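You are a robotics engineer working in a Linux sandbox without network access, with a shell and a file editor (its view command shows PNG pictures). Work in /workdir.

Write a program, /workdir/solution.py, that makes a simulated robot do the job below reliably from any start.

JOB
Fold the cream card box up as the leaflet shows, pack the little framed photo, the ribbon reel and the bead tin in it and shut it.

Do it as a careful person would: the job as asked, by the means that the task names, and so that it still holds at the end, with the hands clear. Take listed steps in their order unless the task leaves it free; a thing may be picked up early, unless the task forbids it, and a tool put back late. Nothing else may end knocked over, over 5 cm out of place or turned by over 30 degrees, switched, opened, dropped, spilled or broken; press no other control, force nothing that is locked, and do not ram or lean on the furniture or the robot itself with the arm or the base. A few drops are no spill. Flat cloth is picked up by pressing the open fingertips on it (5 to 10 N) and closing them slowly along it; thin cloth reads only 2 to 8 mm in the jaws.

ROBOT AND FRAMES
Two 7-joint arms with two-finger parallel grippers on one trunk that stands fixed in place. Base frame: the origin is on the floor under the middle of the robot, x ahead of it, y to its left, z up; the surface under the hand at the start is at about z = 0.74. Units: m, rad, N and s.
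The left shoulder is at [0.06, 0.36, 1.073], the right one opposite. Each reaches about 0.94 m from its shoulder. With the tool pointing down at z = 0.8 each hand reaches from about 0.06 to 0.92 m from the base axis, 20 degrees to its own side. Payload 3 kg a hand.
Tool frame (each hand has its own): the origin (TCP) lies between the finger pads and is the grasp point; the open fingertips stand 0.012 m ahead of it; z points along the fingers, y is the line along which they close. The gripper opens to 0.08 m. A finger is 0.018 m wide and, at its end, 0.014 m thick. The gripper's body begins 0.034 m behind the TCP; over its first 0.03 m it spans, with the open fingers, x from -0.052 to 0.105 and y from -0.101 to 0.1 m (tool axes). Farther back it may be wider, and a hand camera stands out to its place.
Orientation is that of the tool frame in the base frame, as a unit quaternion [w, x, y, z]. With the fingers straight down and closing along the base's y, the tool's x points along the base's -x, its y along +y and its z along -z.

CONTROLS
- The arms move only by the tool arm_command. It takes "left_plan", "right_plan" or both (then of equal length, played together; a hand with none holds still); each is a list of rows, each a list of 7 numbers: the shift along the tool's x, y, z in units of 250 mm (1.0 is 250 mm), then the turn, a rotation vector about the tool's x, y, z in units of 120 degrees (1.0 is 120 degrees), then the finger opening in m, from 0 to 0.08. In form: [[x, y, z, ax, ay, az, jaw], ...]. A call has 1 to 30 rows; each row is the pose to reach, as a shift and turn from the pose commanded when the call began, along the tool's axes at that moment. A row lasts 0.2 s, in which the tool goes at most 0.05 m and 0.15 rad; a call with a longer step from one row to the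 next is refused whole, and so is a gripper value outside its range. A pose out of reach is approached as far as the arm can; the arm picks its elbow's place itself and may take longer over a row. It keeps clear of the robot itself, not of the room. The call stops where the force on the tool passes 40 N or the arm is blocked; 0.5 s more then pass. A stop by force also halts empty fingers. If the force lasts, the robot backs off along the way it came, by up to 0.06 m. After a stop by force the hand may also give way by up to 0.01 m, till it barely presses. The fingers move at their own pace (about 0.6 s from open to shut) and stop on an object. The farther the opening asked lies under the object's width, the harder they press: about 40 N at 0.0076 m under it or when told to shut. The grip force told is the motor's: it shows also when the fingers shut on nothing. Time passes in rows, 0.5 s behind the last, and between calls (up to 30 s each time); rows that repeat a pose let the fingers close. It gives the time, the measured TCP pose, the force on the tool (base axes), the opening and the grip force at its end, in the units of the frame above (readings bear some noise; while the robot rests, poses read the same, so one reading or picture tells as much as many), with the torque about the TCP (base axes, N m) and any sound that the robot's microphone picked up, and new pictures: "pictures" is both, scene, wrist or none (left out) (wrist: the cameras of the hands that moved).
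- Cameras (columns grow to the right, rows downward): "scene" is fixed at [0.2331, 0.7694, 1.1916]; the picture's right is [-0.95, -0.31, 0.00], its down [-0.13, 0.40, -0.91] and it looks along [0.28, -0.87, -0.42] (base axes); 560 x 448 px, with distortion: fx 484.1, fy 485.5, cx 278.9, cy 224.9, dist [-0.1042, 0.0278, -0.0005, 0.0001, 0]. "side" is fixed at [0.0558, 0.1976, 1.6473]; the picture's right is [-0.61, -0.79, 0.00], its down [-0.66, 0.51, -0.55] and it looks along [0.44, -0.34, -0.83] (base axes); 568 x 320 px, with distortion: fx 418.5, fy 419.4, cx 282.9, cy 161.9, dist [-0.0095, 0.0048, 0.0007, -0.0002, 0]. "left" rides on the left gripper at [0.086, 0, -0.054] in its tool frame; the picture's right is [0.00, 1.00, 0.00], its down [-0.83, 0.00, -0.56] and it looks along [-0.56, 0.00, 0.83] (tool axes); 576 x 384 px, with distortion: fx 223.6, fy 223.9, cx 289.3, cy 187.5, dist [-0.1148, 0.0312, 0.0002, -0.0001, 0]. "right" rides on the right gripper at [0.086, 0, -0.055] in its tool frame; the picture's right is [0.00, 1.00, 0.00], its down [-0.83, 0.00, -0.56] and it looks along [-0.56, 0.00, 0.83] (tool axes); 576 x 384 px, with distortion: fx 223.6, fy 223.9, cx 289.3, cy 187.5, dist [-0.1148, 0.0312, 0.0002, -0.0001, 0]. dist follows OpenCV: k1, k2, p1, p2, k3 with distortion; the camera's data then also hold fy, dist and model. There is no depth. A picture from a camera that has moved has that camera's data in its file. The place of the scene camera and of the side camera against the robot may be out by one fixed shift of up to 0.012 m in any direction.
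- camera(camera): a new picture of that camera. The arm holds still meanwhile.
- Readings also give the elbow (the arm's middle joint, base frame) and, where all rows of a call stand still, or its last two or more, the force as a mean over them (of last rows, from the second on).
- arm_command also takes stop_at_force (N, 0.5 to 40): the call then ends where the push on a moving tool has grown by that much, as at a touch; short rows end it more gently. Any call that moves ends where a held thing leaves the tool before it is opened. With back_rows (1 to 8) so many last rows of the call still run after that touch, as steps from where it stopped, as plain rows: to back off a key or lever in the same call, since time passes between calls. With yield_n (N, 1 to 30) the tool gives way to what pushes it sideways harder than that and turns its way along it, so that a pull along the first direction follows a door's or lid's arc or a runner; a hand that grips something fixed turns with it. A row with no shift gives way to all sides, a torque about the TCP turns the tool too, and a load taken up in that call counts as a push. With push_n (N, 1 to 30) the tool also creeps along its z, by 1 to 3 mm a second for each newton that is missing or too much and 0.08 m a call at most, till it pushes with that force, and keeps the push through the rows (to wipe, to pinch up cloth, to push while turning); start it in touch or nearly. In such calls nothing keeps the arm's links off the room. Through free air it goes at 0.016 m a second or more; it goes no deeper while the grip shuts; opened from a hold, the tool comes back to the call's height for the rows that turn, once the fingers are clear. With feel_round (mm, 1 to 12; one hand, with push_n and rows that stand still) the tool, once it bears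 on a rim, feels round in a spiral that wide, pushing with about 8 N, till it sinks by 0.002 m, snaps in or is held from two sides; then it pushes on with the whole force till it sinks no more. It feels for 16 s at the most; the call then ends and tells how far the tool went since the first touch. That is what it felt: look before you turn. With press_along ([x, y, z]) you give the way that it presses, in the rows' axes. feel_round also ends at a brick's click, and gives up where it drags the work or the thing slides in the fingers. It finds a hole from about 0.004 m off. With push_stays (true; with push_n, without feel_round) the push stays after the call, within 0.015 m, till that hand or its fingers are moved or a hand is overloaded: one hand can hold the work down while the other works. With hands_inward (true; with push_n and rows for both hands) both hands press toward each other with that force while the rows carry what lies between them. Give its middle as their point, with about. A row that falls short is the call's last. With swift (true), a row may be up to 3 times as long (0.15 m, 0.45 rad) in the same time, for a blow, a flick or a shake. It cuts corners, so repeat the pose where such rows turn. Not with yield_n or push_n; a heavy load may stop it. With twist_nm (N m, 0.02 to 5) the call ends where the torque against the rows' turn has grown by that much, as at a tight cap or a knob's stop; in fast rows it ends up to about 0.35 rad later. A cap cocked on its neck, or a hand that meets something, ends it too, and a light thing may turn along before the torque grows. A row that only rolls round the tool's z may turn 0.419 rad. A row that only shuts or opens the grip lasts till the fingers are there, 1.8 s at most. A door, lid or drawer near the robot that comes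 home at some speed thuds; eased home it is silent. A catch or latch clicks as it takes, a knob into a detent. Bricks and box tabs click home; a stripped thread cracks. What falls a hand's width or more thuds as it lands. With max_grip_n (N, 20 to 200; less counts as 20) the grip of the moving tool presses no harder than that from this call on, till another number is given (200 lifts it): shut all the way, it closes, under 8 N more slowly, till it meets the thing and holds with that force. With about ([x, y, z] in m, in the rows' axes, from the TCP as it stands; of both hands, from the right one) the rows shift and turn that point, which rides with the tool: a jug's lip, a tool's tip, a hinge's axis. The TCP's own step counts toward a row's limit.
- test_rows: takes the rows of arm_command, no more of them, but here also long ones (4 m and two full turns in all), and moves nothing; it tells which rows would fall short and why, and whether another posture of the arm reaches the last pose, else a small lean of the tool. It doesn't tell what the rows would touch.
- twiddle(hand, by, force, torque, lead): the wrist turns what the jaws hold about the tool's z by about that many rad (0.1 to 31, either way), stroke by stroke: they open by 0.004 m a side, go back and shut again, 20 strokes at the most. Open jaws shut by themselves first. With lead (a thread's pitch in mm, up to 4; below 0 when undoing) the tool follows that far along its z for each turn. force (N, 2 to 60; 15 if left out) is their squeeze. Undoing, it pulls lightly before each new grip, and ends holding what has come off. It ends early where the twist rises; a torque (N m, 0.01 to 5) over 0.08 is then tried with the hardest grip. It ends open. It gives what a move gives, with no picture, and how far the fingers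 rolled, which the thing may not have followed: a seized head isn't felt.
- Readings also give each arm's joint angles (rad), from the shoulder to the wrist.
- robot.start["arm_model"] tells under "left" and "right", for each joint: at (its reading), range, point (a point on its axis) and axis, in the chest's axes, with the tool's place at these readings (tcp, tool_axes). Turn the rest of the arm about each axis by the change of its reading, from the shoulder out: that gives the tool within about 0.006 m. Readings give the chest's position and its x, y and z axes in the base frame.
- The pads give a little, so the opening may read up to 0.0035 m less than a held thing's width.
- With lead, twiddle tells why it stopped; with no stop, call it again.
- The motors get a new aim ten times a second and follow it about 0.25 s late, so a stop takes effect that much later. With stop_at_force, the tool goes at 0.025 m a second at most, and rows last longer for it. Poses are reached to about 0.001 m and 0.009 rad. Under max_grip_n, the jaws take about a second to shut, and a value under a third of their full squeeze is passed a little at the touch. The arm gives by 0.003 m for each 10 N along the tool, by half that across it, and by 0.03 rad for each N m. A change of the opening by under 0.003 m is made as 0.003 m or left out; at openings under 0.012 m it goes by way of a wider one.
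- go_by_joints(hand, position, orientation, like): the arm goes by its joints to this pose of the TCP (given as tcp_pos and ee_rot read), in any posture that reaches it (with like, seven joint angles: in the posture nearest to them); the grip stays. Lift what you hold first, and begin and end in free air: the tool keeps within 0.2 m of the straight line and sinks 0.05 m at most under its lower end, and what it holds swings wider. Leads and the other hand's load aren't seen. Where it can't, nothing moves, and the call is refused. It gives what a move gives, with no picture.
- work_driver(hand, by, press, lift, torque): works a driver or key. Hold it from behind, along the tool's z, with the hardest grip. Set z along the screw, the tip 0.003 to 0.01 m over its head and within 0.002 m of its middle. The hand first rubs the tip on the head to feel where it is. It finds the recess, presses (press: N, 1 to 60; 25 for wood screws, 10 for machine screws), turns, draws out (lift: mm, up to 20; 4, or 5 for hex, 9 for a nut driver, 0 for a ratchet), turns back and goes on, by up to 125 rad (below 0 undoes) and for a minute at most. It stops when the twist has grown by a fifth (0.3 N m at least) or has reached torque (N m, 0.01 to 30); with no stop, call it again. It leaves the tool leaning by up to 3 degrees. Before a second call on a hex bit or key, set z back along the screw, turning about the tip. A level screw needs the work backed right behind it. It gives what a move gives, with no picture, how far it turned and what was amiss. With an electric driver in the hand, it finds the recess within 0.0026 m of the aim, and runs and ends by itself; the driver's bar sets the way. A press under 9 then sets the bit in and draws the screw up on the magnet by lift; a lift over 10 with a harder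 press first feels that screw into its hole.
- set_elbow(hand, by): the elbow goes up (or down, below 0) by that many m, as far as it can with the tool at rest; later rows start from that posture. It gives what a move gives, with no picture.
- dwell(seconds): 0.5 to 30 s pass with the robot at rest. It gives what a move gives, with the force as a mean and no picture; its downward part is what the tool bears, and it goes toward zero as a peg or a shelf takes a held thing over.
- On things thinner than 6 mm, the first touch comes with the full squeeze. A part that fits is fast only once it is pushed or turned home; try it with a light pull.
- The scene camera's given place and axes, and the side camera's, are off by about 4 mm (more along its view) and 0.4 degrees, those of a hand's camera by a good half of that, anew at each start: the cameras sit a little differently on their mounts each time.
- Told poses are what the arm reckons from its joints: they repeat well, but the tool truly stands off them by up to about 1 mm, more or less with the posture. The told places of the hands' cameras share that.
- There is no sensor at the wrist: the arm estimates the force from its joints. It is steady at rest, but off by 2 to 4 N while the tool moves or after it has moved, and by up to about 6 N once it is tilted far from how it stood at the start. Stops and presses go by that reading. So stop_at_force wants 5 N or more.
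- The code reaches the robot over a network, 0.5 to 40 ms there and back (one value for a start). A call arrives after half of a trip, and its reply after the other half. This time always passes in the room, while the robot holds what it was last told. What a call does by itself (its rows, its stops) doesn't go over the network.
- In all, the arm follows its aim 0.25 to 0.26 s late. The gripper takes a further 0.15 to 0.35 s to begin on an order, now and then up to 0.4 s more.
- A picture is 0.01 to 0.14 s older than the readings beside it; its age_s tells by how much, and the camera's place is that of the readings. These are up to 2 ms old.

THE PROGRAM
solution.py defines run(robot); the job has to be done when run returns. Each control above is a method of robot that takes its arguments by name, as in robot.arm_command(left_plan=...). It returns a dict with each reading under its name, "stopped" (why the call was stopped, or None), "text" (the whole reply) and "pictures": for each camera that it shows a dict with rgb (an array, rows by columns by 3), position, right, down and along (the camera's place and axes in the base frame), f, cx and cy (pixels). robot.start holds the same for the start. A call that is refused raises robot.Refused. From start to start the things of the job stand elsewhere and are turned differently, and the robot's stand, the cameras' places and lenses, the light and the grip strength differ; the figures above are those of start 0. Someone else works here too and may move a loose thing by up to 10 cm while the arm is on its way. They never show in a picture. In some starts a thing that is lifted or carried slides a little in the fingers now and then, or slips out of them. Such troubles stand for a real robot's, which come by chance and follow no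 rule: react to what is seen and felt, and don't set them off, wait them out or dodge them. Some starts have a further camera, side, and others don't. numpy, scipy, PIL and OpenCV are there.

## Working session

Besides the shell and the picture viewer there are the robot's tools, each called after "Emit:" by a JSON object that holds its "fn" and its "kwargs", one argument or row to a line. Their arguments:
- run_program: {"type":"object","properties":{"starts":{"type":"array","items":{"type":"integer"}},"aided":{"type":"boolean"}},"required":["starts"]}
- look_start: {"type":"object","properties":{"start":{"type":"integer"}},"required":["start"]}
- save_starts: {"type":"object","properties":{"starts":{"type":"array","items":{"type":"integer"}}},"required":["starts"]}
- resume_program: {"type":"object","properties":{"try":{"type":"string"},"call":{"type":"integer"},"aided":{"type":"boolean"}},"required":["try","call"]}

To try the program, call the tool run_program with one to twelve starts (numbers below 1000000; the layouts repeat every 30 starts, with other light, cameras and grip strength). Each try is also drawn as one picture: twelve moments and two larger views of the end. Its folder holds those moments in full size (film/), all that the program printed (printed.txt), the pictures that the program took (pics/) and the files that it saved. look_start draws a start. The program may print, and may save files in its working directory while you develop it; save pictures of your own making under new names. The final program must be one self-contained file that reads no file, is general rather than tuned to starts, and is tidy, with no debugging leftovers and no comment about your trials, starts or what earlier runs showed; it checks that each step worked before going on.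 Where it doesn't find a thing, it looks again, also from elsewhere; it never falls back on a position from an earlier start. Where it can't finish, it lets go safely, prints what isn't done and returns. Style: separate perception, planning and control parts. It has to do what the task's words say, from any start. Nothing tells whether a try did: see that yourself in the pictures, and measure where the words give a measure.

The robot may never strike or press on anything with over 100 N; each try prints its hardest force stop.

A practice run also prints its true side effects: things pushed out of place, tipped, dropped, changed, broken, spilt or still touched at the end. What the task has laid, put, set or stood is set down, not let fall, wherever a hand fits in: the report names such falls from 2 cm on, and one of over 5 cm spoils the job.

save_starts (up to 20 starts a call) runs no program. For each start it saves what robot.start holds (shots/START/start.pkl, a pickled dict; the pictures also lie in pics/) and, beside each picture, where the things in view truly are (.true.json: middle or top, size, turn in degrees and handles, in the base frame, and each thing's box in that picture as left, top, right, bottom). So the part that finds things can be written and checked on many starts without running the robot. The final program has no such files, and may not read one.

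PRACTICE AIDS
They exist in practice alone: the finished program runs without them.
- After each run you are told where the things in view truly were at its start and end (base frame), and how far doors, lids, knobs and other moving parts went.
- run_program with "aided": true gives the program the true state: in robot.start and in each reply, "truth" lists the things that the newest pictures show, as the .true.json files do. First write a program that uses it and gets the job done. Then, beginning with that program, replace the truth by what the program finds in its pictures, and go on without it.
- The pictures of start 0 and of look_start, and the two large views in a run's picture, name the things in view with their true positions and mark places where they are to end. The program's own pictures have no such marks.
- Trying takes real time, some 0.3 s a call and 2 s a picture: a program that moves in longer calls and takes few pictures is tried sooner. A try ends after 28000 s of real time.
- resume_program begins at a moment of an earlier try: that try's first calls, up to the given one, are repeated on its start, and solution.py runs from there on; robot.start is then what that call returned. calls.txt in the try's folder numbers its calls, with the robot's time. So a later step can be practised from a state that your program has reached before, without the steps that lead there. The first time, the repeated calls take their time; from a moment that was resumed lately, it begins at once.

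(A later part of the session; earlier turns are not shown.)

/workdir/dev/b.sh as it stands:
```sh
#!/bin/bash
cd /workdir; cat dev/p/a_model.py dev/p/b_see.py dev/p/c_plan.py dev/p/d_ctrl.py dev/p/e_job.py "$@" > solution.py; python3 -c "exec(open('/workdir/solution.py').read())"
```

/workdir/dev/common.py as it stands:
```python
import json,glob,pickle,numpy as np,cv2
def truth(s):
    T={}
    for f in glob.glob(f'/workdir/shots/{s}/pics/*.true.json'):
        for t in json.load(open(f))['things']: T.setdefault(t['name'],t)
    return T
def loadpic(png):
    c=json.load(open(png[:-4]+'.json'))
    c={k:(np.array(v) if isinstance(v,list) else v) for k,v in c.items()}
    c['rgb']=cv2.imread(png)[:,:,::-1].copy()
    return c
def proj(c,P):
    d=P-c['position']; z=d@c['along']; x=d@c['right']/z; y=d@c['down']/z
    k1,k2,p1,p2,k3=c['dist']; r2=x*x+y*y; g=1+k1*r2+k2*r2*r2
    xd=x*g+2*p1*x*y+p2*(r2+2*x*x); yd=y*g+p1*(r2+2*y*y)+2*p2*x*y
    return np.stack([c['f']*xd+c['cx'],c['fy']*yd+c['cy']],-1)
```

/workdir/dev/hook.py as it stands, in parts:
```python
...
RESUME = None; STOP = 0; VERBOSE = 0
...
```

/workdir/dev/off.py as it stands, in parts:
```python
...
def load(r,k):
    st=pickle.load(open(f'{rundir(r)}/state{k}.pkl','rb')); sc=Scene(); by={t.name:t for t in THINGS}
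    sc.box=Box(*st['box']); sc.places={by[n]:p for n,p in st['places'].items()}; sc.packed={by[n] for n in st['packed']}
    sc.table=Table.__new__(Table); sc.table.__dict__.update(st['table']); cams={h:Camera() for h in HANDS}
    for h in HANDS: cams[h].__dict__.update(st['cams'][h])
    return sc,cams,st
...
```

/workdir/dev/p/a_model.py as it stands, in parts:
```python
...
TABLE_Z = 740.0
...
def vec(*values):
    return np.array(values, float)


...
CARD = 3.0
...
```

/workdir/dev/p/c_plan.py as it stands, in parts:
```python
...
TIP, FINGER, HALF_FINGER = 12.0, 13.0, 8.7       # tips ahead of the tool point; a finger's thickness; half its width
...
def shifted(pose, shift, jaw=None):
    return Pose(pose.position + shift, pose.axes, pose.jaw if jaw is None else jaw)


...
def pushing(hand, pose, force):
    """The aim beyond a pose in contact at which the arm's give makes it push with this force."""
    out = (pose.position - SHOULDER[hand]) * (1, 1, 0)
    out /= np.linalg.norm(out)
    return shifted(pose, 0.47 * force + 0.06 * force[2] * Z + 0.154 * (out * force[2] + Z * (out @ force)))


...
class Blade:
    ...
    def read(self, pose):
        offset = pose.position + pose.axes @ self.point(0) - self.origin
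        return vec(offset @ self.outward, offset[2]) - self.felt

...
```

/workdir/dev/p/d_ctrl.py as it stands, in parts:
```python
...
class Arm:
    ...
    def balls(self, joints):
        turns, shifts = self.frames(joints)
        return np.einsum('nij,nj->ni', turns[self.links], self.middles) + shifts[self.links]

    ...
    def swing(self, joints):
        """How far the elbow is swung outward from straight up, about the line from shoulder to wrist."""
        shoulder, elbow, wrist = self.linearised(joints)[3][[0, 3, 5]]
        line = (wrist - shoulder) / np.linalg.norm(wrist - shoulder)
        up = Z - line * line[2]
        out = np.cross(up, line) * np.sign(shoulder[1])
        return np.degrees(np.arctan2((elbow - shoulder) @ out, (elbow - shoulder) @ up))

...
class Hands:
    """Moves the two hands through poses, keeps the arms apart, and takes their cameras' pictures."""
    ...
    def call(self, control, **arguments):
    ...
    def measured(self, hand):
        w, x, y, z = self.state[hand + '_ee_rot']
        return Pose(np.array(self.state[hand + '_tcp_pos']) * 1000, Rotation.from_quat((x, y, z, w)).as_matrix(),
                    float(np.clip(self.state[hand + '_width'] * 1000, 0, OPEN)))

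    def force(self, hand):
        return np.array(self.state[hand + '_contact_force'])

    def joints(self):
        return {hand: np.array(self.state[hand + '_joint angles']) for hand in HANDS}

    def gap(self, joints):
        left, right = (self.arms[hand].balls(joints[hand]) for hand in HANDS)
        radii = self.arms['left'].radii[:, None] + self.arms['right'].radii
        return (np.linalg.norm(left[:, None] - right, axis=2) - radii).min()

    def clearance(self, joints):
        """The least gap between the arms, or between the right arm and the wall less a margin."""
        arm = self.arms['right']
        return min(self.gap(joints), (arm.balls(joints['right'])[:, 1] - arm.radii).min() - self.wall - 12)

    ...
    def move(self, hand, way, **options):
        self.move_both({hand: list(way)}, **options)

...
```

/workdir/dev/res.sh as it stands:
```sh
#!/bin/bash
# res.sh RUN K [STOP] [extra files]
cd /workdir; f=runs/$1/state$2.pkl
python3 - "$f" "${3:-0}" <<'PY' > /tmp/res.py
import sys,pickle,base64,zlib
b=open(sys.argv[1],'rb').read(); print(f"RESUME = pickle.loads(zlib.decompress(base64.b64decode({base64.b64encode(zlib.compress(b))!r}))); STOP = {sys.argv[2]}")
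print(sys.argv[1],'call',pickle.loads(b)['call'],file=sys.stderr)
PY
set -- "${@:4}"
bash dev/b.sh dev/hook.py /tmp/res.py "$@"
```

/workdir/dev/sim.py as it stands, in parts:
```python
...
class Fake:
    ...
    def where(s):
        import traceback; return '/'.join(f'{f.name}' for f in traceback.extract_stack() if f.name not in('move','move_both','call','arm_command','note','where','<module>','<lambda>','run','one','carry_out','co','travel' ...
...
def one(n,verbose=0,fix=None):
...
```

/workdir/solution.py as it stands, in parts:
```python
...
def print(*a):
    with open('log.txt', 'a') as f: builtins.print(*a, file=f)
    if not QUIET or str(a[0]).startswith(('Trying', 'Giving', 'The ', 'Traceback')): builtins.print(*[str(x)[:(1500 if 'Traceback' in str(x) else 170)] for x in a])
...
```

```bash
cd /workdir && python3 - <<'EOF'
import pickle,numpy as np
st=pickle.load(open('runs/082_start53/state3.pkl','rb'))
for h in ('left','right'): print(np.array(st['start']['arm_model'][h]['range']).round(3).tolist())
EOF
sed -n 1378,1383p solution.py; grep -c "force on the tool passed" runs/07*_start*/log.txt runs/06*_start*/log.txt | grep -v ":0"; cat dev/sim.py
```

```text
[[-2.862, 2.862], [-1.728, 1.728], [-2.862, 2.862], [0.105, 3.037], [-2.862, 2.862], [-0.576, 3.124], [-3.648, 2.077]]
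[[-2.862, 2.862], [-1.728, 1.728], [-2.862, 2.862], [0.105, 3.037], [-2.862, 2.862], [-0.576, 3.124], [-3.648, 2.077]]
        """Bends a panel to a peak well past upright and holds it there, since it springs part of the way back."""
        hands, hand, length = self.hands, blade.hand, blade.length
        self.lift_edge(blade, [blade.on_face(peak)], flat=start < 3)
        hands.move(hand, [blade.at(18, length + 12), blade.at(length + 8, length)])
        way = [blade.on_face(a, np.interp(a, (120, peak), (4, force)) if force else 0, spread=spread)
               for a in np.linspace(20, peak, 15)]
runs/071_start39/log.txt:6
runs/071_start41/log.txt:6
runs/071_start53/log.txt:6
runs/073_start39/log.txt:2
runs/074_start39/log.txt:2
runs/076_start49/log.txt:2
runs/078_start41/log.txt:2
"""kinematics-only stand-in: joint limits and arm gaps for all layouts"""
import sys,pickle,re; sys.path.insert(0,'/workdir/dev')
from common import truth
src=''.join(open(f'/workdir/dev/p/{n}.py').read() for n in 'a_model b_see c_plan d_ctrl e_job'.split())
src=re.sub(r"raise Trouble\('(the fingertips do not hold|the fingers missed|the inner wall did not|the arms would).*","pass",src)
src=re.sub(r"raise Trouble\(f'the \{thing.name\} slipped.*","pass",src)
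src=src.replace("abs(self.hands.grip(hand, thing.width - 9) - thing.width) < 4","self.hands.grip(hand, thing.width - 9)")
exec(src)
np.set_printoptions(precision=2,suppress=True,linewidth=200)
import glob
MAPS={}
for f in sorted(glob.glob('/workdir/runs/0[6-9]*/state1.pkl')+glob.glob('/workdir/runs/1*/state1.pkl')):
    st=pickle.load(open(f,'rb'))
    if len(st['places'])==3 and 'tall' in st['table']: MAPS[int(f.split('start')[1].split('/')[0])%30]=(st['table'],st['box'][0],st['places'])
class Fake:
    class Refused(Exception): pass
    def __init__(s,d):
        s.start=d; s.arms={h:Arm(d['arm_model'][h],d['chest position'],d['chest axes']) for h in HANDS}
        s.q={h:np.array(d[h+'_joint angles']) for h in HANDS}; s.w={h:.08 for h in HANDS}; s.t=0; s.rng=np.array(d['arm_model']['left']['range']); s.reset()
    def reset(s): s.gap=(999,); s.lim=(9,); s.qs={h:[] for h in HANDS}; s.rate=(0,); s.low=(999,)
    def pose(s,h): return s.arms[h].linearised(s.q[h])[:2]
    def reply(s):
        r={'text':'','stopped':None,'clock':s.t}
        for h in HANDS:
            p,R=s.pose(h); x,y,z,w=Rotation.from_matrix(R).as_quat()
            r.update({h+'_tcp_pos':p/1000,h+'_ee_rot':[w,x,y,z],h+'_width':s.w[h],h+'_contact_force':[0,0,0],h+'_joint angles':s.q[h]})
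        return r
    def where(s):
        import traceback; return '/'.join(f'{f.name}' for f in traceback.extract_stack() if f.name not in('move','move_both','call','arm_command','note','where','<module>','<lambda>','run','one','carry_out','co','travel','go_by_joints','<listcomp>'))
    def note(s):
        L,R=(s.arms[h].balls(s.q[h]) for h in HANDS); d=np.linalg.norm(L[:,None]-R,axis=2)-s.arms['left'].radii[:,None]-s.arms['right'].radii
        if d.min()<s.gap[0]: s.gap=(round(d.min()),s.where(),*map(int,np.unravel_index(d.argmin(),d.shape)))
        w=(R[:,1]-s.arms['right'].radii).min()-s.wall
        if w<s.low[0]: s.low=(round(w),s.where())
        for h in HANDS:
            m=np.minimum(s.q[h]-s.rng[:,0],s.rng[:,1]-s.q[h]); s.qs[h].append(np.r_[s.q[h],s.arms[h].swing(s.q[h])])
            if m.min()<s.lim[0]: s.lim=(round(float(m.min()),2),h,int(m.argmin())+1,s.where())
    def arm_command(s,left_plan=None,right_plan=None,**k):
        P={h:(s.pose(h),p) for h,p in (('left',left_plan),('right',right_plan)) if p}
        for i in range(len(left_plan or right_plan)):
            for h,((p,R),rows) in P.items():
                r=np.array(rows[i]); q=s.arms[h].follow(s.q[h],Pose(p+R@r[:3]*250,R@Rotation.from_rotvec(np.radians(r[3:6]*120)).as_matrix(),0))
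                prev=np.array(rows[i-1]) if i else np.zeros(7)
                assert np.linalg.norm(r[:3]-prev[:3])*250<=50.01,('step',s.where())
                assert (Rotation.from_rotvec(np.radians(prev[3:6]*120)).inv()*Rotation.from_rotvec(np.radians(r[3:6]*120))).magnitude()<=.1501,('turn',s.where())
                if abs(q-s.q[h]).max()>s.rate[0]: s.rate=(round(float(abs(q-s.q[h]).max()),2),h,s.where())
                s.q[h]=q; s.w[h]=r[6]
            s.t+=.2; s.note()
        s.t+=.5; return s.reply()
    def dwell(s,seconds): s.t+=seconds; return s.reply()
    def go_by_joints(s,hand,position,orientation,like):
        q0=s.q[hand]
        for t in np.linspace(0,1,8): s.q[hand]=q0+(np.array(like)-q0)*t; s.note()
        s.t+=2; s.swings=getattr(s,'swings',0)+1; return s.reply()
def one(n,verbose=0,fix=None):
    d=pickle.load(open(f'/workdir/shots/{n}/start.pkl','rb')); rb=Fake(d); job=Job(rb); sc=job.scene
    td,pose,pl=MAPS[n]; tab=Table.__new__(Table); tab.__dict__.update(td); tab.room=tab.distance(tab.tall); tab.right_end=rb.wall=float(tab.points[tab.top&(tab.points[...,0]<tab.edge+250),1].min()); job.hands.clicks=2; W={t:pl[t.name] for t in THINGS}
    if fix is not None:
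        pose=vec(*fix); tab.edge=pose[0]-150; Job.make_room=lambda s,f:0; Job.pack=lambda s,t:s.scene.packed.add(t)
    Hands.view=lambda s,h:None
    Scene.find_blank=staticmethod(lambda v:Box(pose))
    def sv(s,views,box): s.box=box; s.table=tab; s.places=dict(W); return True
    Scene.survey=sv; Scene.follow_box=lambda *a,**k:True
    def ft(s,views):
        for t in THINGS:
            if t in s.places: W[t]=s.places[t]
            elif t in s.packed: W[t]=vec(*s.box.at(*t.seat,0)[:2],s.box.pose[2])
        s.places.update(W); return set(THINGS)
    Scene.follow_things=ft; globals()['find_thing']=lambda v,t,b=0,k=0:W[t].copy()
    out=[]
    def co(s,what,*a):
        rb.reset(); CO(s,what,*a)
        bad=[f'GAP{rb.gap}']*(rb.gap[0]<GAP)+[f'WALL{rb.low}']*(rb.low[0]<12)+[f'LIM{rb.lim}']*(rb.lim[0]<.1)+[f'RATE{rb.rate}']*(rb.rate[0]>.6)
        if verbose or bad: out.append(f'   {what.what}: '+' '.join(bad))
        if verbose:
            for h in HANDS: out.append(f'       {h} {np.min(rb.qs[h],0)} {np.max(rb.qs[h],0)}')
    log=[]
    Job.slide_box=lambda s,g:(log.append(tuple(g[:2].astype(int).tolist())),SB(s,g)); Job.set_aside=lambda s,t,r:(log.append(t.name[-4:]),SA(s,t,r))
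    Job.carry_out=co; job.run()
    print(n,pose.round(),'->',*log,'edge',tab.edge,rb.wall,'t',round(rb.t)); print('\n'.join(out)) if out else 0
CO=Job.carry_out; SB=Job.slide_box; SA=Job.set_aside; GAP=5
if __name__=='__main__':
    a=[x for x in sys.argv[1:] if x!='v']
    if a and ',' in a[0]:
        for x in a: one(5,'v' in sys.argv,eval(x))
        sys.exit()
    for n in (map(int,a) if a[0] not in 'eo' else sorted(MAPS)[a[0]=='o'::2]): one(n,'v' in sys.argv)grep: runs/06*_start*/log.txt: No such file or directory
```

```bash
cd /workdir && grep -ho "stopped in row [0-9]* ([a-z]* hand): the force on the tool passed its limit at [0-9]* N" runs/*/log.txt runs/*/printed.txt | sort | uniq -c; ls runs | wc -l; ls runs/084_start53 runs/082_start53; python3 - <<'EOF'
import json,glob
print(open('/workdir/runs/082_start53/printed.txt').read()[:800])
EOF
```

```text
     10 stopped in row 1 (left hand): the force on the tool passed its limit at 40 N
      1 stopped in row 1 (right hand): the force on the tool passed its limit at 40 N
      3 stopped in row 10 (left hand): the force on the tool passed its limit at 52 N
      4 stopped in row 10 (right hand): the force on the tool passed its limit at 48 N
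      6 stopped in row 11 (left hand): the force on the tool passed its limit at 40 N
      3 stopped in row 13 (left hand): the force on the tool passed its limit at 40 N
      2 stopped in row 15 (left hand): the force on the tool passed its limit at 43 N
      1 stopped in row 15 (right hand): the force on the tool passed its limit at 40 N
      1 stopped in row 16 (right hand): the force on the tool passed its limit at 40 N
      1 stopped in row 18 (left hand): the force on the tool passed its limit at 52 N
     10 stopped in row 2 (left hand): the force on the tool passed its limit at 40 N
      1 stopped in row 2 (left hand): the force on the tool passed its limit at 41 N
      1 stopped in row 2 (left hand): the force on the tool passed its limit at 43 N
      3 stopped in row 2 (left hand): the force on the tool passed its limit at 46 N
      1 stopped in row 2 (left hand): the force on the tool passed its limit at 48 N
      1 stopped in row 2 (left hand): the force on the tool passed its limit at 58 N
      2 stopped in row 2 (right hand): the force on the tool passed its limit at 40 N
      1 stopped in row 2 (right hand): the force on the tool passed its limit at 41 N
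      1 stopped in row 24 (right hand): the force on the tool passed its limit at 44 N
      1 stopped in row 25 (left hand): the force on the tool passed its limit at 40 N
      1 stopped in row 25 (right hand): the force on the tool passed its limit at 40 N
      2 stopped in row 3 (left hand): the force on the tool passed its limit at 40 N
      2 stopped in row 3 (left hand): the force on the tool passed its limit at 43 N
      1 stopped in row 3 (left hand): the force on the tool passed its limit at 44 N
      2 stopped in row 3 (right hand): the force on the tool passed its limit at 40 N
      4 stopped in row 3 (right hand): the force on the tool passed its limit at 42 N
      1 stopped in row 3 (right hand): the force on the tool passed its limit at 52 N
      1 stopped in row 3 (right hand): the force on the tool passed its limit at 53 N
      1 stopped in row 4 (left hand): the force on the tool passed its limit at 40 N
      1 stopped in row 4 (left hand): the force on the tool passed its limit at 41 N
      1 stopped in row 4 (left hand): the force on the tool passed its limit at 42 N
      1 stopped in row 4 (left hand): the force on the tool passed its limit at 45 N
      5 stopped in row 5 (left hand): the force on the tool passed its limit at 40 N
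      1 stopped in row 5 (left hand): the force on the tool passed its limit at 50 N
      1 stopped in row 5 (right hand): the force on the tool passed its limit at 40 N
      1 stopped in row 5 (right hand): the force on the tool passed its limit at 42 N
      1 stopped in row 7 (right hand): the force on the tool passed its limit at 40 N
      2 stopped in row 8 (right hand): the force on the tool passed its limit at 40 N
      3 stopped in row 9 (left hand): the force on the tool passed its limit at 46 N
      3 stopped in row 9 (left hand): the force on the tool passed its limit at 48 N
      3 stopped in row 9 (left hand): the force on the tool passed its limit at 52 N
      6 stopped in row 9 (left hand): the force on the tool passed its limit at 57 N
      3 stopped in row 9 (left hand): the force on the tool passed its limit at 59 N
110
runs/082_start53:
calls.txt
film
film.png
follows.pkl
log.txt
masks.pkl
pics
printed.txt
solution.py
state1.pkl
state10.pkl
state2.pkl
state3.pkl
state4.pkl
state5.pkl
state6.pkl
state7.pkl
state8.pkl
state9.pkl

runs/084_start53:
calls.txt
film
film.png
printed.txt
solution.py
Trying to fold the near back ear: stopped in row 5 (left hand): the force on the tool passed its limit at 40 N (the readings are from after the stop); the commanded pose 
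Giving up: stopped in row 2 (left hand): the force on the tool passed its limit at 40 N (the readings are from after the stop); the commanded pose is now the measured one
```

```bash
cd /workdir && cat > /tmp/press.py <<'EOF'

def run(robot):
    robot.start.update({k: v for k, v in RESUME['start'].items()})
    h = Hands(robot); hand = 'left'; P = builtins.print
    top = h.aim[hand]._replace(jaw=60); P(top.position, h.force(hand))
    contact = top._replace(position=vec(*top.position[:2], TABLE_Z + CARD + TIP))
    for k, (step, f) in enumerate(((3, 9), (3, 9), (3, 9), (2, 9), (1, 9), (3, 20), (3, 25))):
        try:
            h.move(hand, [contact, pushing(hand, contact, -f * Z)], step=step)
        except Trouble as t: P('  stop', str(t)[:90])
        P(step, f, h.measured(hand).position, h.force(hand), h.aim[hand].position)
        try: h.move(hand, [shifted(top, Z * 44)], step=45); h.move(hand, [top], step=15)
        except Trouble as t: P('  stop up', str(t)[:90])
EOF
bash dev/res.sh 082_start53 3 0 /tmp/press.py
```

```text
runs/082_start53/state3.pkl call 103
```

Emit:
{"fn": "resume_program", "kwargs": {
  "try": "082_start53",
  "call": 107
}}

```text
start 53: the program ran to its end; ended at 258 s after 21 calls; force stops 1, the hardest at 40 N; side effects: none; picture: runs/085_start53/film.png
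truly, at the start (base frame, m): cream card box middle [0.581, 0.072, 0.741], turned -179.0 degrees; little framed photo middle [0.641, 0.312, 0.748], turned -57.0 degrees; cream card box inside top [0.581, 0.07, 0.743], turned -179.0 degrees; ribbon reel middle [0.498, 0.357, 0.749], turned -94.0 degrees; bead tin middle [0.555, -0.293, 0.749], turned -89.0 degrees; cream card box lid middle [0.585, -0.122, 0.741], turned to 0.0 degrees (shut 90.0, open 0.0); gift box leaflet middle [0.813, -0.07, 0.873], turned -97.0 degrees; cream card box left lid wing middle [0.684, -0.122, 0.741], turned to 0.0 degrees (shut 90.0, open 0.0); cream card box lid flap middle [0.587, -0.211, 0.741], turned to 0.0 degrees (shut 90.0, open 0.0); cream card box back wall middle [0.583, -0.028, 0.741], turned to -0.0 degrees (shut 90.0, open 0.0); cream card box left back ear middle [0.692, -0.025, 0.741], turned to 0.0 degrees (shut 90.0, open 0.0); cream card box right lid wing middle [0.486, -0.127, 0.741], turned to 0.0 degrees (shut 90.0, open 0.0); cream card box right front ear middle [0.469, 0.171, 0.741], turned to -0.0 degrees (shut 90.0, open 0.0); cream card box right back ear middle [0.474, -0.03, 0.741], turned to 0.0 degrees (shut 90.0, open 0.0); cream card box inner wall middle [0.577, 0.222, 0.741], turned to 0.0 degrees (shut 90.0, open 0.0); cream card box wall top middle [0.578, 0.197, 0.741], turned to -0.0 degrees (shut 90.0, open 0.0)
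truly, at the end (base frame, m): cream card box middle [0.467, 0.042, 0.742], turned -178.0 degrees; little framed photo middle [0.641, 0.312, 0.748], turned -57.0 degrees; cream card box inside top [0.468, 0.04, 0.743], turned -178.0 degrees; ribbon reel middle [0.498, 0.357, 0.749], turned -94.0 degrees; bead tin middle [0.603, -0.311, 0.749], turned -89.0 degrees; cream card box inner wall middle [0.463, 0.193, 0.742], turned to 0.2 degrees (shut 90.0, open 0.0); cream card box wall top middle [0.464, 0.167, 0.742], turned to -0.2 degrees (shut 90.0, open 0.0); cream card box front wall middle [0.465, 0.141, 0.742], turned to -0.0 degrees (shut 90.0, open 0.0); cream card box left front ear middle [0.559, 0.146, 0.764], turned to -12.1 degrees (shut 90.0, open 0.0); cream card box right front ear middle [0.371, 0.141, 0.764], turned to -12.7 degrees (shut 90.0, open 0.0); cream card box left side middle [0.556, 0.044, 0.764], turned to 86.1 degrees (shut 90.0, open 0.0); cream card box right side middle [0.38, 0.04, 0.764], turned to 86.5 degrees (shut 90.0, open 0.0); cream card box lid middle [0.473, -0.151, 0.741], turned to 0.0 degrees (shut 90.0, open 0.0); cream card box lid flap middle [0.475, -0.241, 0.742], turned to 0.0 degrees (shut 90.0, open 0.0); cream card box left lid wing middle [0.572, -0.151, 0.742], turned to 0.2 degrees (shut 90.0, open 0.0); cream card box right lid wing middle [0.374, -0.157, 0.742], turned to 0.2 degrees (shut 90.0, open 0.0)
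truly, parts that move: cream card box lid turns from 90 (shut) to 0 (open) degrees: 0 at the start, 0 to 0.1 on the way, 0 at the end; cream card box left lid wing turns from 90 (shut) to 0 (open) degrees: 0 at the start, 0 to 0.2 on the way, 0.2 at the end; cream card box lid flap turns from 90 (shut) to 0 (open) degrees: 0 at the start, 0 to 0 on the way, 0 at the end; cream card box back wall turns from 90 (shut) to 0 (open) degrees: -0 at the start, -0 to -0 on the way, 0 at the end; cream card box left back ear turns from 90 (shut) to 0 (open) degrees: 0 at the start, -27.6 to 0.4 on the way, -12.1 at the end; cream card box right lid wing turns from 90 (shut) to 0 (open) degrees: 0 at the start, 0 to 0.2 on the way, 0.2 at the end; cream card box right front ear turns from 90 (shut) to 0 (open) degrees: -0 at the start, -27.9 to 0.1 on the way, -12.7 at the end; cream card box right back ear turns from 90 (shut) to 0 (open) degrees: 0 at the start, -27.9 to 0.1 on the way, -12.7 at the end
[466.4 191.4 761.4] [ 0.6 -0.7  2.7]
3 9 [466.9 191.5 755. ] [ 3.8 -0.4 16.3] [465.1 191.9 750.2]
3 9 [466.9 191.3 755.1] [ 2.9 -1.2 17.5] [465.1 191.9 750.2]
3 9 [467.2 192.5 755. ] [ 4.1 -0.1 14.4] [465.1 191.9 750.2]
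2 9 [466.5 192.2 755.2] [ 1.2  1.5 15.1] [465.1 191.9 750.2]
1 9 [467.  192.2 755.2] [ 2.3  0.7 14.3] [465.1 191.9 750.2]
3 20 [466.8 192.2 755. ] [ 3.2  0.2 30.8] [463.6 192.6 744.4]
  stop stopped in row 8 (left hand): the force on the tool passed its limit at 40 N (the readings
3 25 [466.8 192.7 755. ] [0.6 0.5 3.6] [466.8 192.7 755. ]
```

```bash
cd /workdir && cat > /tmp/press.py <<'EOF'

def run(robot):
    robot.start.update({k: v for k, v in RESUME['start'].items()})
    h = Hands(robot); hand = 'left'; P = builtins.print
    now = h.aim[hand] = h.aim[hand]._replace(jaw=60); P(now.position, h.force(hand), h.state['left_joint angles'], h.measured('right').position, h.force('right'), h.gap(h.joints()))
    for k, step in enumerate((45, 45, 45, 45, 45, 20, 20)):
        try: h.move(hand, [shifted(now, Z * 130)], step=step)
        except Trouble as t: P('  stop up', str(t)[:90])
        P(step, h.measured(hand).position, h.force(hand))
        if k == 0: low = h.measured(hand); h.aim[hand] = low._replace(jaw=60)
        contact = now._replace(position=vec(*now.position[:2], TABLE_Z + CARD + TIP))
        try:
            h.move(hand, [shifted(contact, 6 * Z)], step=20, trim=True); idle = h.force(hand)
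            h.move(hand, [contact, pushing(hand, contact, -16 * Z)], step=3); felt = h.force(hand) - idle
            h.move(hand, [pushing(hand, h.aim[hand], felt * (0.7, 0.7, 1) - 27 * Z)] * 2, step=3)
        except Trouble as t: P('  stop', str(t)[:90])
        P('   ', h.measured(hand).position, h.force(hand))
EOF
bash dev/res.sh 082_start53 10 0 /tmp/press.py
```

```text
runs/082_start53/state10.pkl call 264
```

Emit:
{"fn": "resume_program", "kwargs": {
  "try": "082_start53",
  "call": 304
}}

```text
start 53: the program ran to its end; ended at 692 s after 28 calls; force stops 1, the hardest at 40 N; side effects: gb box lid is still touched; picture: runs/086_start53/film.png
truly, at the start (base frame, m): cream card box middle [0.581, 0.072, 0.741], turned -179.0 degrees; little framed photo middle [0.641, 0.312, 0.748], turned -57.0 degrees; cream card box inside top [0.581, 0.07, 0.743], turned -179.0 degrees; ribbon reel middle [0.498, 0.357, 0.749], turned -94.0 degrees; bead tin middle [0.555, -0.293, 0.749], turned -89.0 degrees; cream card box lid middle [0.585, -0.122, 0.741], turned to 0.0 degrees (shut 90.0, open 0.0); gift box leaflet middle [0.813, -0.07, 0.873], turned -97.0 degrees; cream card box left lid wing middle [0.684, -0.122, 0.741], turned to 0.0 degrees (shut 90.0, open 0.0); cream card box lid flap middle [0.587, -0.211, 0.741], turned to 0.0 degrees (shut 90.0, open 0.0); cream card box back wall middle [0.583, -0.028, 0.741], turned to -0.0 degrees (shut 90.0, open 0.0); cream card box left back ear middle [0.692, -0.025, 0.741], turned to 0.0 degrees (shut 90.0, open 0.0); cream card box right lid wing middle [0.486, -0.127, 0.741], turned to 0.0 degrees (shut 90.0, open 0.0); cream card box right front ear middle [0.469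, 0.171, 0.741], turned to -0.0 degrees (shut 90.0, open 0.0); cream card box right back ear middle [0.474, -0.03, 0.741], turned to 0.0 degrees (shut 90.0, open 0.0); cream card box inner wall middle [0.577, 0.222, 0.741], turned to 0.0 degrees (shut 90.0, open 0.0); cream card box wall top middle [0.578, 0.197, 0.741], turned to -0.0 degrees (shut 90.0, open 0.0)
truly, at the end (base frame, m): cream card box middle [0.46, 0.085, 0.791], turned -180.0 degrees; little framed photo middle [0.641, 0.312, 0.748], turned -57.0 degrees; cream card box inside top [0.46, 0.083, 0.791], turned -180.0 degrees; ribbon reel middle [0.498, 0.357, 0.749], turned -94.0 degrees; bead tin middle [0.603, -0.311, 0.749], turned -89.0 degrees; cream card box back wall middle [0.46, 0.004, 0.741], turned to 39.8 degrees (shut 90.0, open 0.0); cream card box lid middle [0.461, -0.09, 0.741], turned to 0.2 degrees (shut 90.0, open 0.0); cream card box left back ear middle [0.522, 0.015, 0.762], turned to 91.5 degrees (shut 90.0, open 0.0); cream card box right back ear middle [0.398, 0.014, 0.762], turned to 91.1 degrees (shut 90.0, open 0.0); cream card box right lid wing middle [0.38, -0.094, 0.758], turned to 94.5 degrees (shut 90.0, open 0.0); cream card box left lid wing middle [0.56, -0.093, 0.742], turned to 0.3 degrees (shut 90.0, open 0.0); cream card box lid flap middle [0.461, -0.18, 0.742], turned to 0.2 degrees (shut 90.0, open 0.0); cream card box left side middle [0.547, 0.071, 0.808], turned to 88.7 degrees (shut 90.0, open 0.0); cream card box right side middle [0.373, 0.07, 0.808], turned to 88.7 degrees (shut 90.0, open 0.0); cream card box wall top middle [0.459, 0.112, 0.873], turned to 77.5 degrees (shut 90.0, open 0.0); cream card box front wall middle [0.459, 0.13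, 0.857], turned to 89.5 degrees (shut 90.0, open 0.0)
truly, parts that move: cream card box lid turns from 90 (shut) to 0 (open) degrees: 0 at the start, -0.2 to 0.2 on the way, 0.2 at the end; cream card box left lid wing turns from 90 (shut) to 0 (open) degrees: 0 at the start, 0 to 0.3 on the way, 0.3 at the end; cream card box lid flap turns from 90 (shut) to 0 (open) degrees: 0 at the start, 0 to 0.2 on the way, 0.2 at the end; cream card box back wall turns from 90 (shut) to 0 (open) degrees: -0 at the start, -0 to 42.2 on the way, 39.8 at the end; cream card box left back ear turns from 90 (shut) to 0 (open) degrees: 0 at the start, 0 to 91.6 on the way, 91.5 at the end; cream card box right lid wing turns from 90 (shut) to 0 (open) degrees: 0 at the start, 0 to 159 on the way, 94.5 at the end; cream card box right front ear turns from 90 (shut) to 0 (open) degrees: -0 at the start, -0 to -0 on the way, -0 at the end; cream card box right back ear turns from 90 (shut) to 0 (open) degrees: 0 at the start, 0 to 91.2 on the way, 91.1 at the end
[463.4 -36.3 754.9] [ 4.2 -1.1 30. ] [-0.044, 0.867, 0.778, 2.042, -1.019, 0.674, -0.147] [ 325.5 -135.1  809.8] [-0.6 -0.6  1.6] 49.66985780255264
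  stop up stopped in row 2 (left hand): the force on the tool passed its limit at 40 N (the readings
45 [463.6 -35.9 755.3] [2.1 0.2 2.8]
    [463.3 -36.4 754.9] [ 3.4 -1.1 30.4]
45 [463.1 -36.  883.7] [ 1.6 -1.3  2.2]
    [463.5 -36.3 754.9] [ 1.6  1.7 33.7]
45 [462.8 -36.1 885.9] [ 1.1 -0.4  0.9]
    [463.4 -35.7 754.8] [ 2.3  2.6 33.2]
45 [463.2 -35.1 884.6] [ 1.7 -0.9  1.7]
    [463.5 -35.4 754.7] [ 3.5  0.5 31.9]
45 [462.3 -35.5 884.8] [1.5 0.3 1. ]
    [463.5 -35.8 754.8] [ 3.8 -0.5 30.5]
20 [463.2 -36.1 885.7] [ 1.  -0.5  1.3]
    [463.2 -36.  754.6] [ 2.3  1.5 32. ]
20 [463.  -35.6 884.4] [ 1.6 -0.4  1.8]
    [463.5 -36.2 755. ] [ 1.6 -0.4 30.2]
```

```bash
cd /workdir && cat > /tmp/press.py <<'EOF'

def run(robot):
    robot.start.update({k: v for k, v in RESUME['start'].items()})
    h = Hands(robot); hand = 'left'; P = builtins.print
    now = h.aim[hand] = h.aim[hand]._replace(jaw=60)
    for k in range(3):
        r = h.call('dwell', seconds=0.7); P(r['clock'], h.force(hand), r['stopped'], h.measured(hand).position, r['left_width'], r['left_grasp_force'])
    for dz in (4, 8, 12, 130):
        try: h.move(hand, [shifted(now, Z * dz)], step=45)
        except Trouble as t: P('  stop up', str(t)[:90])
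        P(dz, h.state['clock'], h.measured(hand).position, h.force(hand))
EOF
bash dev/res.sh 082_start53 10 0 /tmp/press.py
```

```text
runs/082_start53/state10.pkl call 264
```

Emit:
{"fn": "resume_program", "kwargs": {
  "try": "082_start53",
  "call": 304
}}

```text
start 53: the program ran to its end; ended at 656 s after 7 calls; force stops 0; side effects: none; picture: runs/087_start53/film.png
truly, at the start (base frame, m): cream card box middle [0.581, 0.072, 0.741], turned -179.0 degrees; little framed photo middle [0.641, 0.312, 0.748], turned -57.0 degrees; cream card box inside top [0.581, 0.07, 0.743], turned -179.0 degrees; ribbon reel middle [0.498, 0.357, 0.749], turned -94.0 degrees; bead tin middle [0.555, -0.293, 0.749], turned -89.0 degrees; cream card box lid middle [0.585, -0.122, 0.741], turned to 0.0 degrees (shut 90.0, open 0.0); gift box leaflet middle [0.813, -0.07, 0.873], turned -97.0 degrees; cream card box left lid wing middle [0.684, -0.122, 0.741], turned to 0.0 degrees (shut 90.0, open 0.0); cream card box lid flap middle [0.587, -0.211, 0.741], turned to 0.0 degrees (shut 90.0, open 0.0); cream card box back wall middle [0.583, -0.028, 0.741], turned to -0.0 degrees (shut 90.0, open 0.0); cream card box left back ear middle [0.692, -0.025, 0.741], turned to 0.0 degrees (shut 90.0, open 0.0); cream card box right lid wing middle [0.486, -0.127, 0.741], turned to 0.0 degrees (shut 90.0, open 0.0); cream card box right front ear middle [0.469, 0.171, 0.741], turned to -0.0 degrees (shut 90.0, open 0.0); cream card box right back ear middle [0.474, -0.03, 0.741], turned to 0.0 degrees (shut 90.0, open 0.0); cream card box inner wall middle [0.577, 0.222, 0.741], turned to 0.0 degrees (shut 90.0, open 0.0); cream card box wall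 top middle [0.578, 0.197, 0.741], turned to -0.0 degrees (shut 90.0, open 0.0)
truly, at the end (base frame, m): cream card box middle [0.462, 0.081, 0.792], turned -180.0 degrees; little framed photo middle [0.641, 0.312, 0.748], turned -57.0 degrees; cream card box inside top [0.462, 0.079, 0.792], turned -180.0 degrees; ribbon reel middle [0.498, 0.357, 0.749], turned -94.0 degrees; bead tin middle [0.603, -0.311, 0.749], turned -89.0 degrees; cream card box right lid wing middle [0.382, -0.097, 0.759], turned to 94.6 degrees (shut 90.0, open 0.0); cream card box right back ear middle [0.401, 0.011, 0.761], turned to 91.1 degrees (shut 90.0, open 0.0); cream card box back wall middle [0.462, 0.001, 0.741], turned to 41.1 degrees (shut 90.0, open 0.0); cream card box left back ear middle [0.524, 0.012, 0.762], turned to 91.5 degrees (shut 90.0, open 0.0); cream card box wall top middle [0.462, 0.107, 0.875], turned to 77.5 degrees (shut 90.0, open 0.0); cream card box lid middle [0.463, -0.093, 0.742], turned to -0.0 degrees (shut 90.0, open 0.0); cream card box right side middle [0.375, 0.066, 0.809], turned to 88.7 degrees (shut 90.0, open 0.0); cream card box left side middle [0.549, 0.067, 0.809], turned to 88.7 degrees (shut 90.0, open 0.0); cream card box front wall middle [0.462, 0.124, 0.859], turned to 89.5 degrees (shut 90.0, open 0.0); cream card box lid flap middle [0.464, -0.183, 0.742], turned to 0.2 degrees (shut 90.0, open 0.0); cream card box left lid wing middle [0.562, -0.095, 0.742], turned to 0.3 degrees (shut 90.0, open 0.0)
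truly, parts that move: cream card box lid turns from 90 (shut) to 0 (open) degrees: 0 at the start, 0 to 0.2 on the way, -0 at the end; cream card box left lid wing turns from 90 (shut) to 0 (open) degrees: 0 at the start, 0 to 0.3 on the way, 0.3 at the end; cream card box lid flap turns from 90 (shut) to 0 (open) degrees: 0 at the start, 0 to 0.2 on the way, 0.2 at the end; cream card box back wall turns from 90 (shut) to 0 (open) degrees: -0 at the start, -0 to 41.8 on the way, 41.1 at the end; cream card box left back ear turns from 90 (shut) to 0 (open) degrees: 0 at the start, 0 to 91.5 on the way, 91.5 at the end; cream card box right lid wing turns from 90 (shut) to 0 (open) degrees: 0 at the start, 0 to 94.6 on the way, 94.6 at the end; cream card box right front ear turns from 90 (shut) to 0 (open) degrees: -0 at the start, -0 to -0 on the way, -0 at the end; cream card box right back ear turns from 90 (shut) to 0 (open) degrees: 0 at the start, 0 to 91.1 on the way, 91.1 at the end
649.7 [ 3.5 -1.6 30.8] None [463.4 -36.3 754.9] 0.0594 0.1
650.9 [ 3.5 -1.6 30.8] None [463.4 -36.3 754.9] 0.0594 0.0
652.1 [ 3.5 -1.7 30.7] None [463.4 -36.3 754.9] 0.0594 0.0
4 652.9 [463.4 -36.3 754.9] [ 5.4 -2.1 23.7]
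8 653.6 [463.3 -36.2 755.1] [ 7.1 -4.8 13.9]
12 654.3 [461.  -34.8 755. ] [ 2.5 -3.3  7.3]
130 655.6 [460.4 -34.5 870.9] [-0.1 -0.6  2.1]
```

```bash
cd /workdir && grep -h "edge" runs/082_start*/log.txt | cut -c1-40; cat > /tmp/dbg.py <<'EOF'
import sys; sys.argv=['x']
src=open('/workdir/dev/sim.py').read().replace("__name__=='__main__'","0")
exec(src)
def chk(s,course):
    c=[s.clearance(j) for j in course]
    if min(c)<min(-4.0,s.clearance(s.joints())-2):
        j=course[int(np.argmin(c))]; a=s.arms['right']; w=a.balls(j['right'])[:,1]-a.radii
        print('   TOUCH',s.robot.where(),np.round(c[::3]),'gap',round(s.gap(j)),'wall',round(w.min()),w.argmin(),s.wall,'swing',round(a.swing(j['right'])))
Hands.check_apart=chk
for n in (13,1,2): one(n)
EOF
python3 /tmp/dbg.py; sed -n 1,200p dev/p/b_see.py
```

```text
   edge 480.0 -728.0 things {'photo': ar
   edge 480.0 -680.0 things {'photo': ar
   edge 432.0 -780.0 things {'photo': ar
   edge 432.0 -628.0 things {'photo': ar
   edge 428.0 -676.0 things {'photo': ar
   edge 332.0 -772.0 things {'photo': ar
   edge 288.0 -676.0 things {'photo': ar
   edge 380.0 -728.0 things {'photo': ar
   edge 476.0 -632.0 things {'photo': ar
   edge 384.0 -680.0 things {'photo': ar
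   TOUCH survey/overlook/fly/chk [  5. -29.   5. 106.] gap 364 wall -617 0 -600.0 swing 43
   TOUCH fold_ear/chk [29. 12. -4.] gap 177 wall -627 0 -632.0 swing 54
   TOUCH inspect/watch/chk [-10.] gap 176 wall -633 0 -632.0 swing 54
The box is folded, packed and shut.
13 [673.  27.   8.] ->  tin (586, -40) edge 476.0 -632.0 t 774
   fold the near front ear: WALL(-1, 'inspect/watch')
   TOUCH survey/overlook/fly/chk [  7. -26.  -4.  76.] gap 321 wall -614 0 -600.0 swing 41
The box is folded, packed and shut.
1 [676.  89. 173.] ->  tin (590, 40) edge 480.0 -680.0 t 771
   TOUCH survey/overlook/fly/chk [ 14. -13. -14.  13.] gap 292 wall -605 0 -600.0 swing 39
The box is folded, packed and shut.
2 [609.  -2. 152.] -> (562, 0) edge 432.0 -780.0 t 753
# ======================================================================================
# Perception
# ======================================================================================

# By brightness: how much higher log(R/G) is on the card than on the table, and how much it rises in shade
CARD_RED = ((130, 200, 235, 250), (0.105, 0.09, 0.07, 0.05))
SHADE_RED = ((25, 60, 110), (0.045, 0.018, 0))
CANVAS = (660, 440)


def fill_hull(image, points, value=1):
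    hull = cv2.convexHull(np.round(np.clip(points, -4000, 4000) * 16).astype(np.int32))
    cv2.fillConvexPoly(image, hull, value, cv2.LINE_8, 4)


def grown(mask, cells):
    return cv2.dilate(mask.astype(np.uint8), cv2.getStructuringElement(cv2.MORPH_ELLIPSE, (2 * cells + 1,) * 2)) > 0


def lookup(image, points, outside=0):
    """Values of an image at (column, row) points."""
    u, v = np.round(points[..., 0]).astype(int), np.round(points[..., 1]).astype(int)
    inside = (u >= 0) & (v >= 0) & (u < image.shape[1]) & (v < image.shape[0])
    return np.where(inside, image[v * inside, u * inside], outside)


class Camera:
    """What has been learnt about a hand camera: the table's colour in it, and the error of its mount."""

    def __init__(self):
        self.table_colour = None
        self.error = np.zeros(7)          # turn and shift in its own axes; swelling of outlines in pixels

    def learn_colour(self, red, blue):
        """The table is the greenest large surface in sight."""
        counts, edges = np.histogram(red, 120, (-0.3, 0.3))
        counts = gaussian_filter1d(counts.astype(float), 1.5)
        first = np.argmax(counts > 0.25 * counts.max())
        level = edges[first + np.argmax(counts[first:first + 8])]
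        near = abs(red - level) < 0.025
        self.table_colour = np.median(red[near]), np.median(blue[near])


class View:
    """One undistorted picture. card is 0 on the table and 1 on card; seen leaves out the robot itself."""

    def __init__(self, picture, camera, solids=(), balls=()):
        self.camera, self.focus = camera, picture['f']
        self.position = np.array(picture['position']) * 1000
        self.axes = np.array([picture['right'], picture['down'], picture['along']]).T
        self.centre = vec(*CANVAS) / 2
        lens = np.array([[picture['f'], 0, picture['cx']], [0, picture.get('fy', self.focus), picture['cy']], [0, 0, 1]])
        ideal = np.array([[self.focus, 0, self.centre[0]], [0, self.focus, self.centre[1]], [0, 0, 1]])
        maps = cv2.initUndistortRectifyMap(lens, np.array(picture.get('dist', [0.0] * 5)), None, ideal, CANVAS, cv2.CV_32FC1)
        raw = cv2.GaussianBlur(np.asarray(picture['rgb'], np.float32), (0, 0), 0.9)
        self.rgb = cv2.remap(raw, *maps, cv2.INTER_LINEAR)
        seen = (cv2.remap(np.ones(raw.shape[:2], np.float32), *maps, cv2.INTER_LINEAR) > 0.99).astype(np.uint8)
        for solid in solids:
            if self.in_camera(solid)[:, 2].min() > 5:
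                fill_hull(seen, self.project(solid), 0)
        for middle, radius in balls:
            depth = self.in_camera(middle)[2]
            if depth > radius:
                ring = [middle + rot(self.axes @ a, t) @ self.axes @ b * radius
                        for a, b in ((X, Y), (Y, Z), (Z, X)) for t in range(0, 360, 30)]
                fill_hull(seen, self.project(np.array(ring)), 0)
        self.seen = ~grown(seen == 0, 2)
        logs = np.log(self.rgb + 4)
        red, blue = logs[..., 0] - logs[..., 1], logs[..., 2] - logs[..., 1]
        if camera.table_colour is None:
            usable = self.seen & (self.rgb.max(-1) < 248) & (self.rgb[..., 1] > 70)
            camera.learn_colour(red[usable], blue[usable])
        self.red, self.blue = red - camera.table_colour[0], blue - camera.table_colour[1]
        clipped = np.clip((self.rgb[..., 0] - 246) / 7, 0, 1)
        full = np.interp(cv2.blur(cv2.dilate(self.rgb[..., 0], np.ones((9, 9))), (7, 7)), *CARD_RED)
        self.card = np.maximum(np.clip((self.red - np.interp(self.rgb[..., 0], *SHADE_RED)) / full, 0, 1.3), clipped)
        self.bare = self.seen & (self.card < 0.45) & (self.red > -0.07) & (abs(self.blue) < 0.2)
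        coloured = np.any([thing.colour(self.red, self.blue) for thing in THINGS], 0)
        self.clear = self.seen & ~grown(coloured, 3)

    def in_camera(self, points):
        turn = Rotation.from_rotvec(np.radians(self.camera.error[:3])).as_matrix()
        return ((points - self.position) @ self.axes - self.camera.error[3:6]) @ turn

    def pixels(self, local):
        return local[..., :2] * (self.focus / np.maximum(local[..., 2:], 5.0)) + self.centre

    def project(self, points):
        return self.pixels(self.in_camera(points))

    def on_plane(self, pixels, z):
        """Where the rays through these pixels meet a level plane z above the table."""
        turn = Rotation.from_rotvec(np.radians(self.camera.error[:3])).as_matrix()
        rays = np.concatenate([(pixels - self.centre) / self.focus, np.ones_like(pixels[..., :1])], -1) @ turn.T @ self.axes.T
        origin = self.position + self.axes @ self.camera.error[3:6]
        return origin + rays * ((TABLE_Z + z - origin[2]) / np.minimum(rays[..., 2:], -1e-3))

    def keep_to(self, table):
        """Distrusts card colour that shows against anything but the table's top."""
        grid = np.stack(np.meshgrid(np.arange(CANVAS[0]), np.arange(CANVAS[1])), -1).astype(float)
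        self.clear &= self.bare | table.value(table.top, self.on_plane(grid, 0))

    def silhouette(self, box, scale=1):
        mask = np.zeros((CANVAS[1] * scale, CANVAS[0] * scale), np.uint8)
        for slab in box.placed(SLABS):
            fill_hull(mask, self.project(slab) * scale)
        return mask > 0

    def votes(self):
        """+1 where card is seen, -1 where the table is seen, 0 where the picture does not tell."""
        return np.where(self.clear, np.clip(2 * self.card - 1, -1, 1), 0).astype(np.float32)


Matches = namedtuple('Matches', 'index normal target expected')


def match_outline(view, box, reach):
    """Pairs points of the box's predicted outline with the step from card to table found across them."""
    rim = view.project(np.concatenate(box.placed(RIMS)))
    along = rim[:, 2] - rim[:, 1]
    normal = along[:, ::-1] * (1, -1) / (np.linalg.norm(along, axis=1, keepdims=True) + 1e-9)
    normal, index = np.r_[normal, -normal], np.tile(np.arange(len(rim)), 2)
    face = (np.sum((rim[index, 1] - rim[index, 0]) * normal, 1) > 0).astype(int)
    start = rim[index, face]
    covered = view.silhouette(box, 3)
    outer = ~np.any([lookup(covered, (start + normal * d) * 3, True) for d in (0.7, 2, 4)], 0)
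    outer &= lookup(covered, (start - normal * 2) * 3, False) & lookup(view.clear, start + normal * 4, False)
    outer &= lookup(view.seen, start - normal * 3, False)
    index, face, normal, start = index[outer], face[outer], normal[outer], start[outer]
    steps = np.arange(-reach - 4, reach + 4.1, 0.5)
    line = start[:, None] + normal[:, None] * steps[:, None]
    card, light = (map_coordinates(image, [line[..., 1], line[..., 0]], order=1) for image in (view.card, view.rgb[..., 1]))
    fall, lit_fall = (-2 * gaussian_filter1d(profile, 2.4, axis=1, order=1, mode='nearest') for profile in (card, card * light))
    bare_beyond = np.roll(gaussian_filter1d(card, 2, axis=1), -7, 1) < 0.5
    usable = bare_beyond & (abs(steps) <= reach) & (fall >= np.roll(fall, 1, 1)) & (fall >= np.roll(fall, -1, 1))
    usable &= np.roll(lookup(view.clear, line, False), -6, 1) & np.roll(lookup(view.seen, line, False), 4, 1)
    rows, rough = np.arange(len(index)), np.argmax(fall * usable * (1 - 0.3 * abs(steps) / reach), 1)
    found = usable[rows, rough] & (fall[rows, rough] > 0.08)
    best = np.argmax(np.where(abs(steps - steps[rough, None]) <= 2, lit_fall, -np.inf), 1).clip(1, len(steps) - 2)
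    before, peak, after = (lit_fall[rows, best + k] for k in (-1, 0, 1))
    offset = steps[best] + np.clip(0.25 * (after - before) / np.maximum(2 * peak - before - after, 1e-6), -0.5, 0.5)
    target = start + normal * offset[:, None]
    return Matches((index[found], face[found]), normal[found], target[found], len(index))


def outline_errors(view, box, matches):
    points = view.project(np.concatenate(box.placed(RIMS))[matches.index])
    return np.sum((matches.target - points) * matches.normal, 1) - view.camera.error[6]


Fit = namedtuple('Fit', 'box support share')
MOUNT_SCATTER = vec(0.3, 0.3, 0.3, 2.5, 2.5, 2.5, 0.4)


def fit_box(views, box, hinges=(), cameras=(), reaches=(12, 6, 3, 3)):
    """Fits the box's pose, the given hinges and the given cameras' mounts to the outline in the views.

    Gives the box, the number of outline points that agree, and their share of those in sight."""
    prior = np.concatenate([box.pose, [box.angles[h] for h in hinges]] + [np.zeros(7)] * len(cameras))
    scatter = np.concatenate([(15, 15, 8), [6] * len(hinges)] + [MOUNT_SCATTER] * len(cameras))
    values = np.concatenate([prior[:3 + len(hinges)]] + [camera.error for camera in cameras])

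    def apply(v):
        for k, camera in enumerate(cameras):
            camera.error = v[3 + len(hinges) + 7 * k:][:7].copy()
        return box.but(v[:3], zip(hinges, v[3:]))

    def errors(v):
        trial = apply(v)
        return np.concatenate([outline_errors(view, trial, m) for view, m in zip(views, matches)])

    matches = [match_outline(view, box, 3) for view in views if not reaches]
    for reach in reaches:
        matches = [match_outline(view, apply(values), reach) for view in views]
        weights = np.ones(sum(len(m.target) for m in matches))
        for _ in range(2):
            values = least_squares(lambda v: np.r_[errors(v) * weights, (v - prior) / scatter], values,
                                   x_scale=scatter, max_nfev=3).x
            weights = 1 / (1 + (errors(values) / (reach / 3.5)) ** 2)
    support = int(np.sum(abs(errors(values)) < 1.3))
    return Fit(apply(values), support, support / max(1, sum(m.expected for m in matches)))


def search_box(views, box, xs, ys, yaws, count):
    """The poses of a coarse grid at which the box covers most card and has most table around it."""
    upright = box.but((0, 0, 0))
    inner = np.concatenate(upright.placed({
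        name: rim[::4, 1] + (SLABS[name].mean(0) - rim[::4, 1]) * 0.15 for name, rim in RIMS.items()}))
    shadow = np.zeros((200, 200), np.uint8)
    for slab in upright.placed(SLABS):
        fill_hull(shadow, slab[:, :2] / 4 + 100)
    around = (np.argwhere(grown(shadow, 4) & ~grown(shadow, 3))[::4, ::-1] - 100) * 4.0
    points = np.r_[inner, on_table(around, (0, 0, 0))]
    weights = np.r_[np.full(len(inner), 1 / len(inner)), np.full(len(around), -0.7 / len(around))]
    shifts = np.array([(x, y, 0) for x in xs for y in ys], float)
    scores = np.zeros((len(yaws), len(shifts)))
    for view in views:
        votes = cv2.GaussianBlur(view.votes(), (0, 0), 2.5)
        moved = view.in_camera(shifts) - view.in_camera(0 * X)
        for k, yaw in enumerate(yaws):
```

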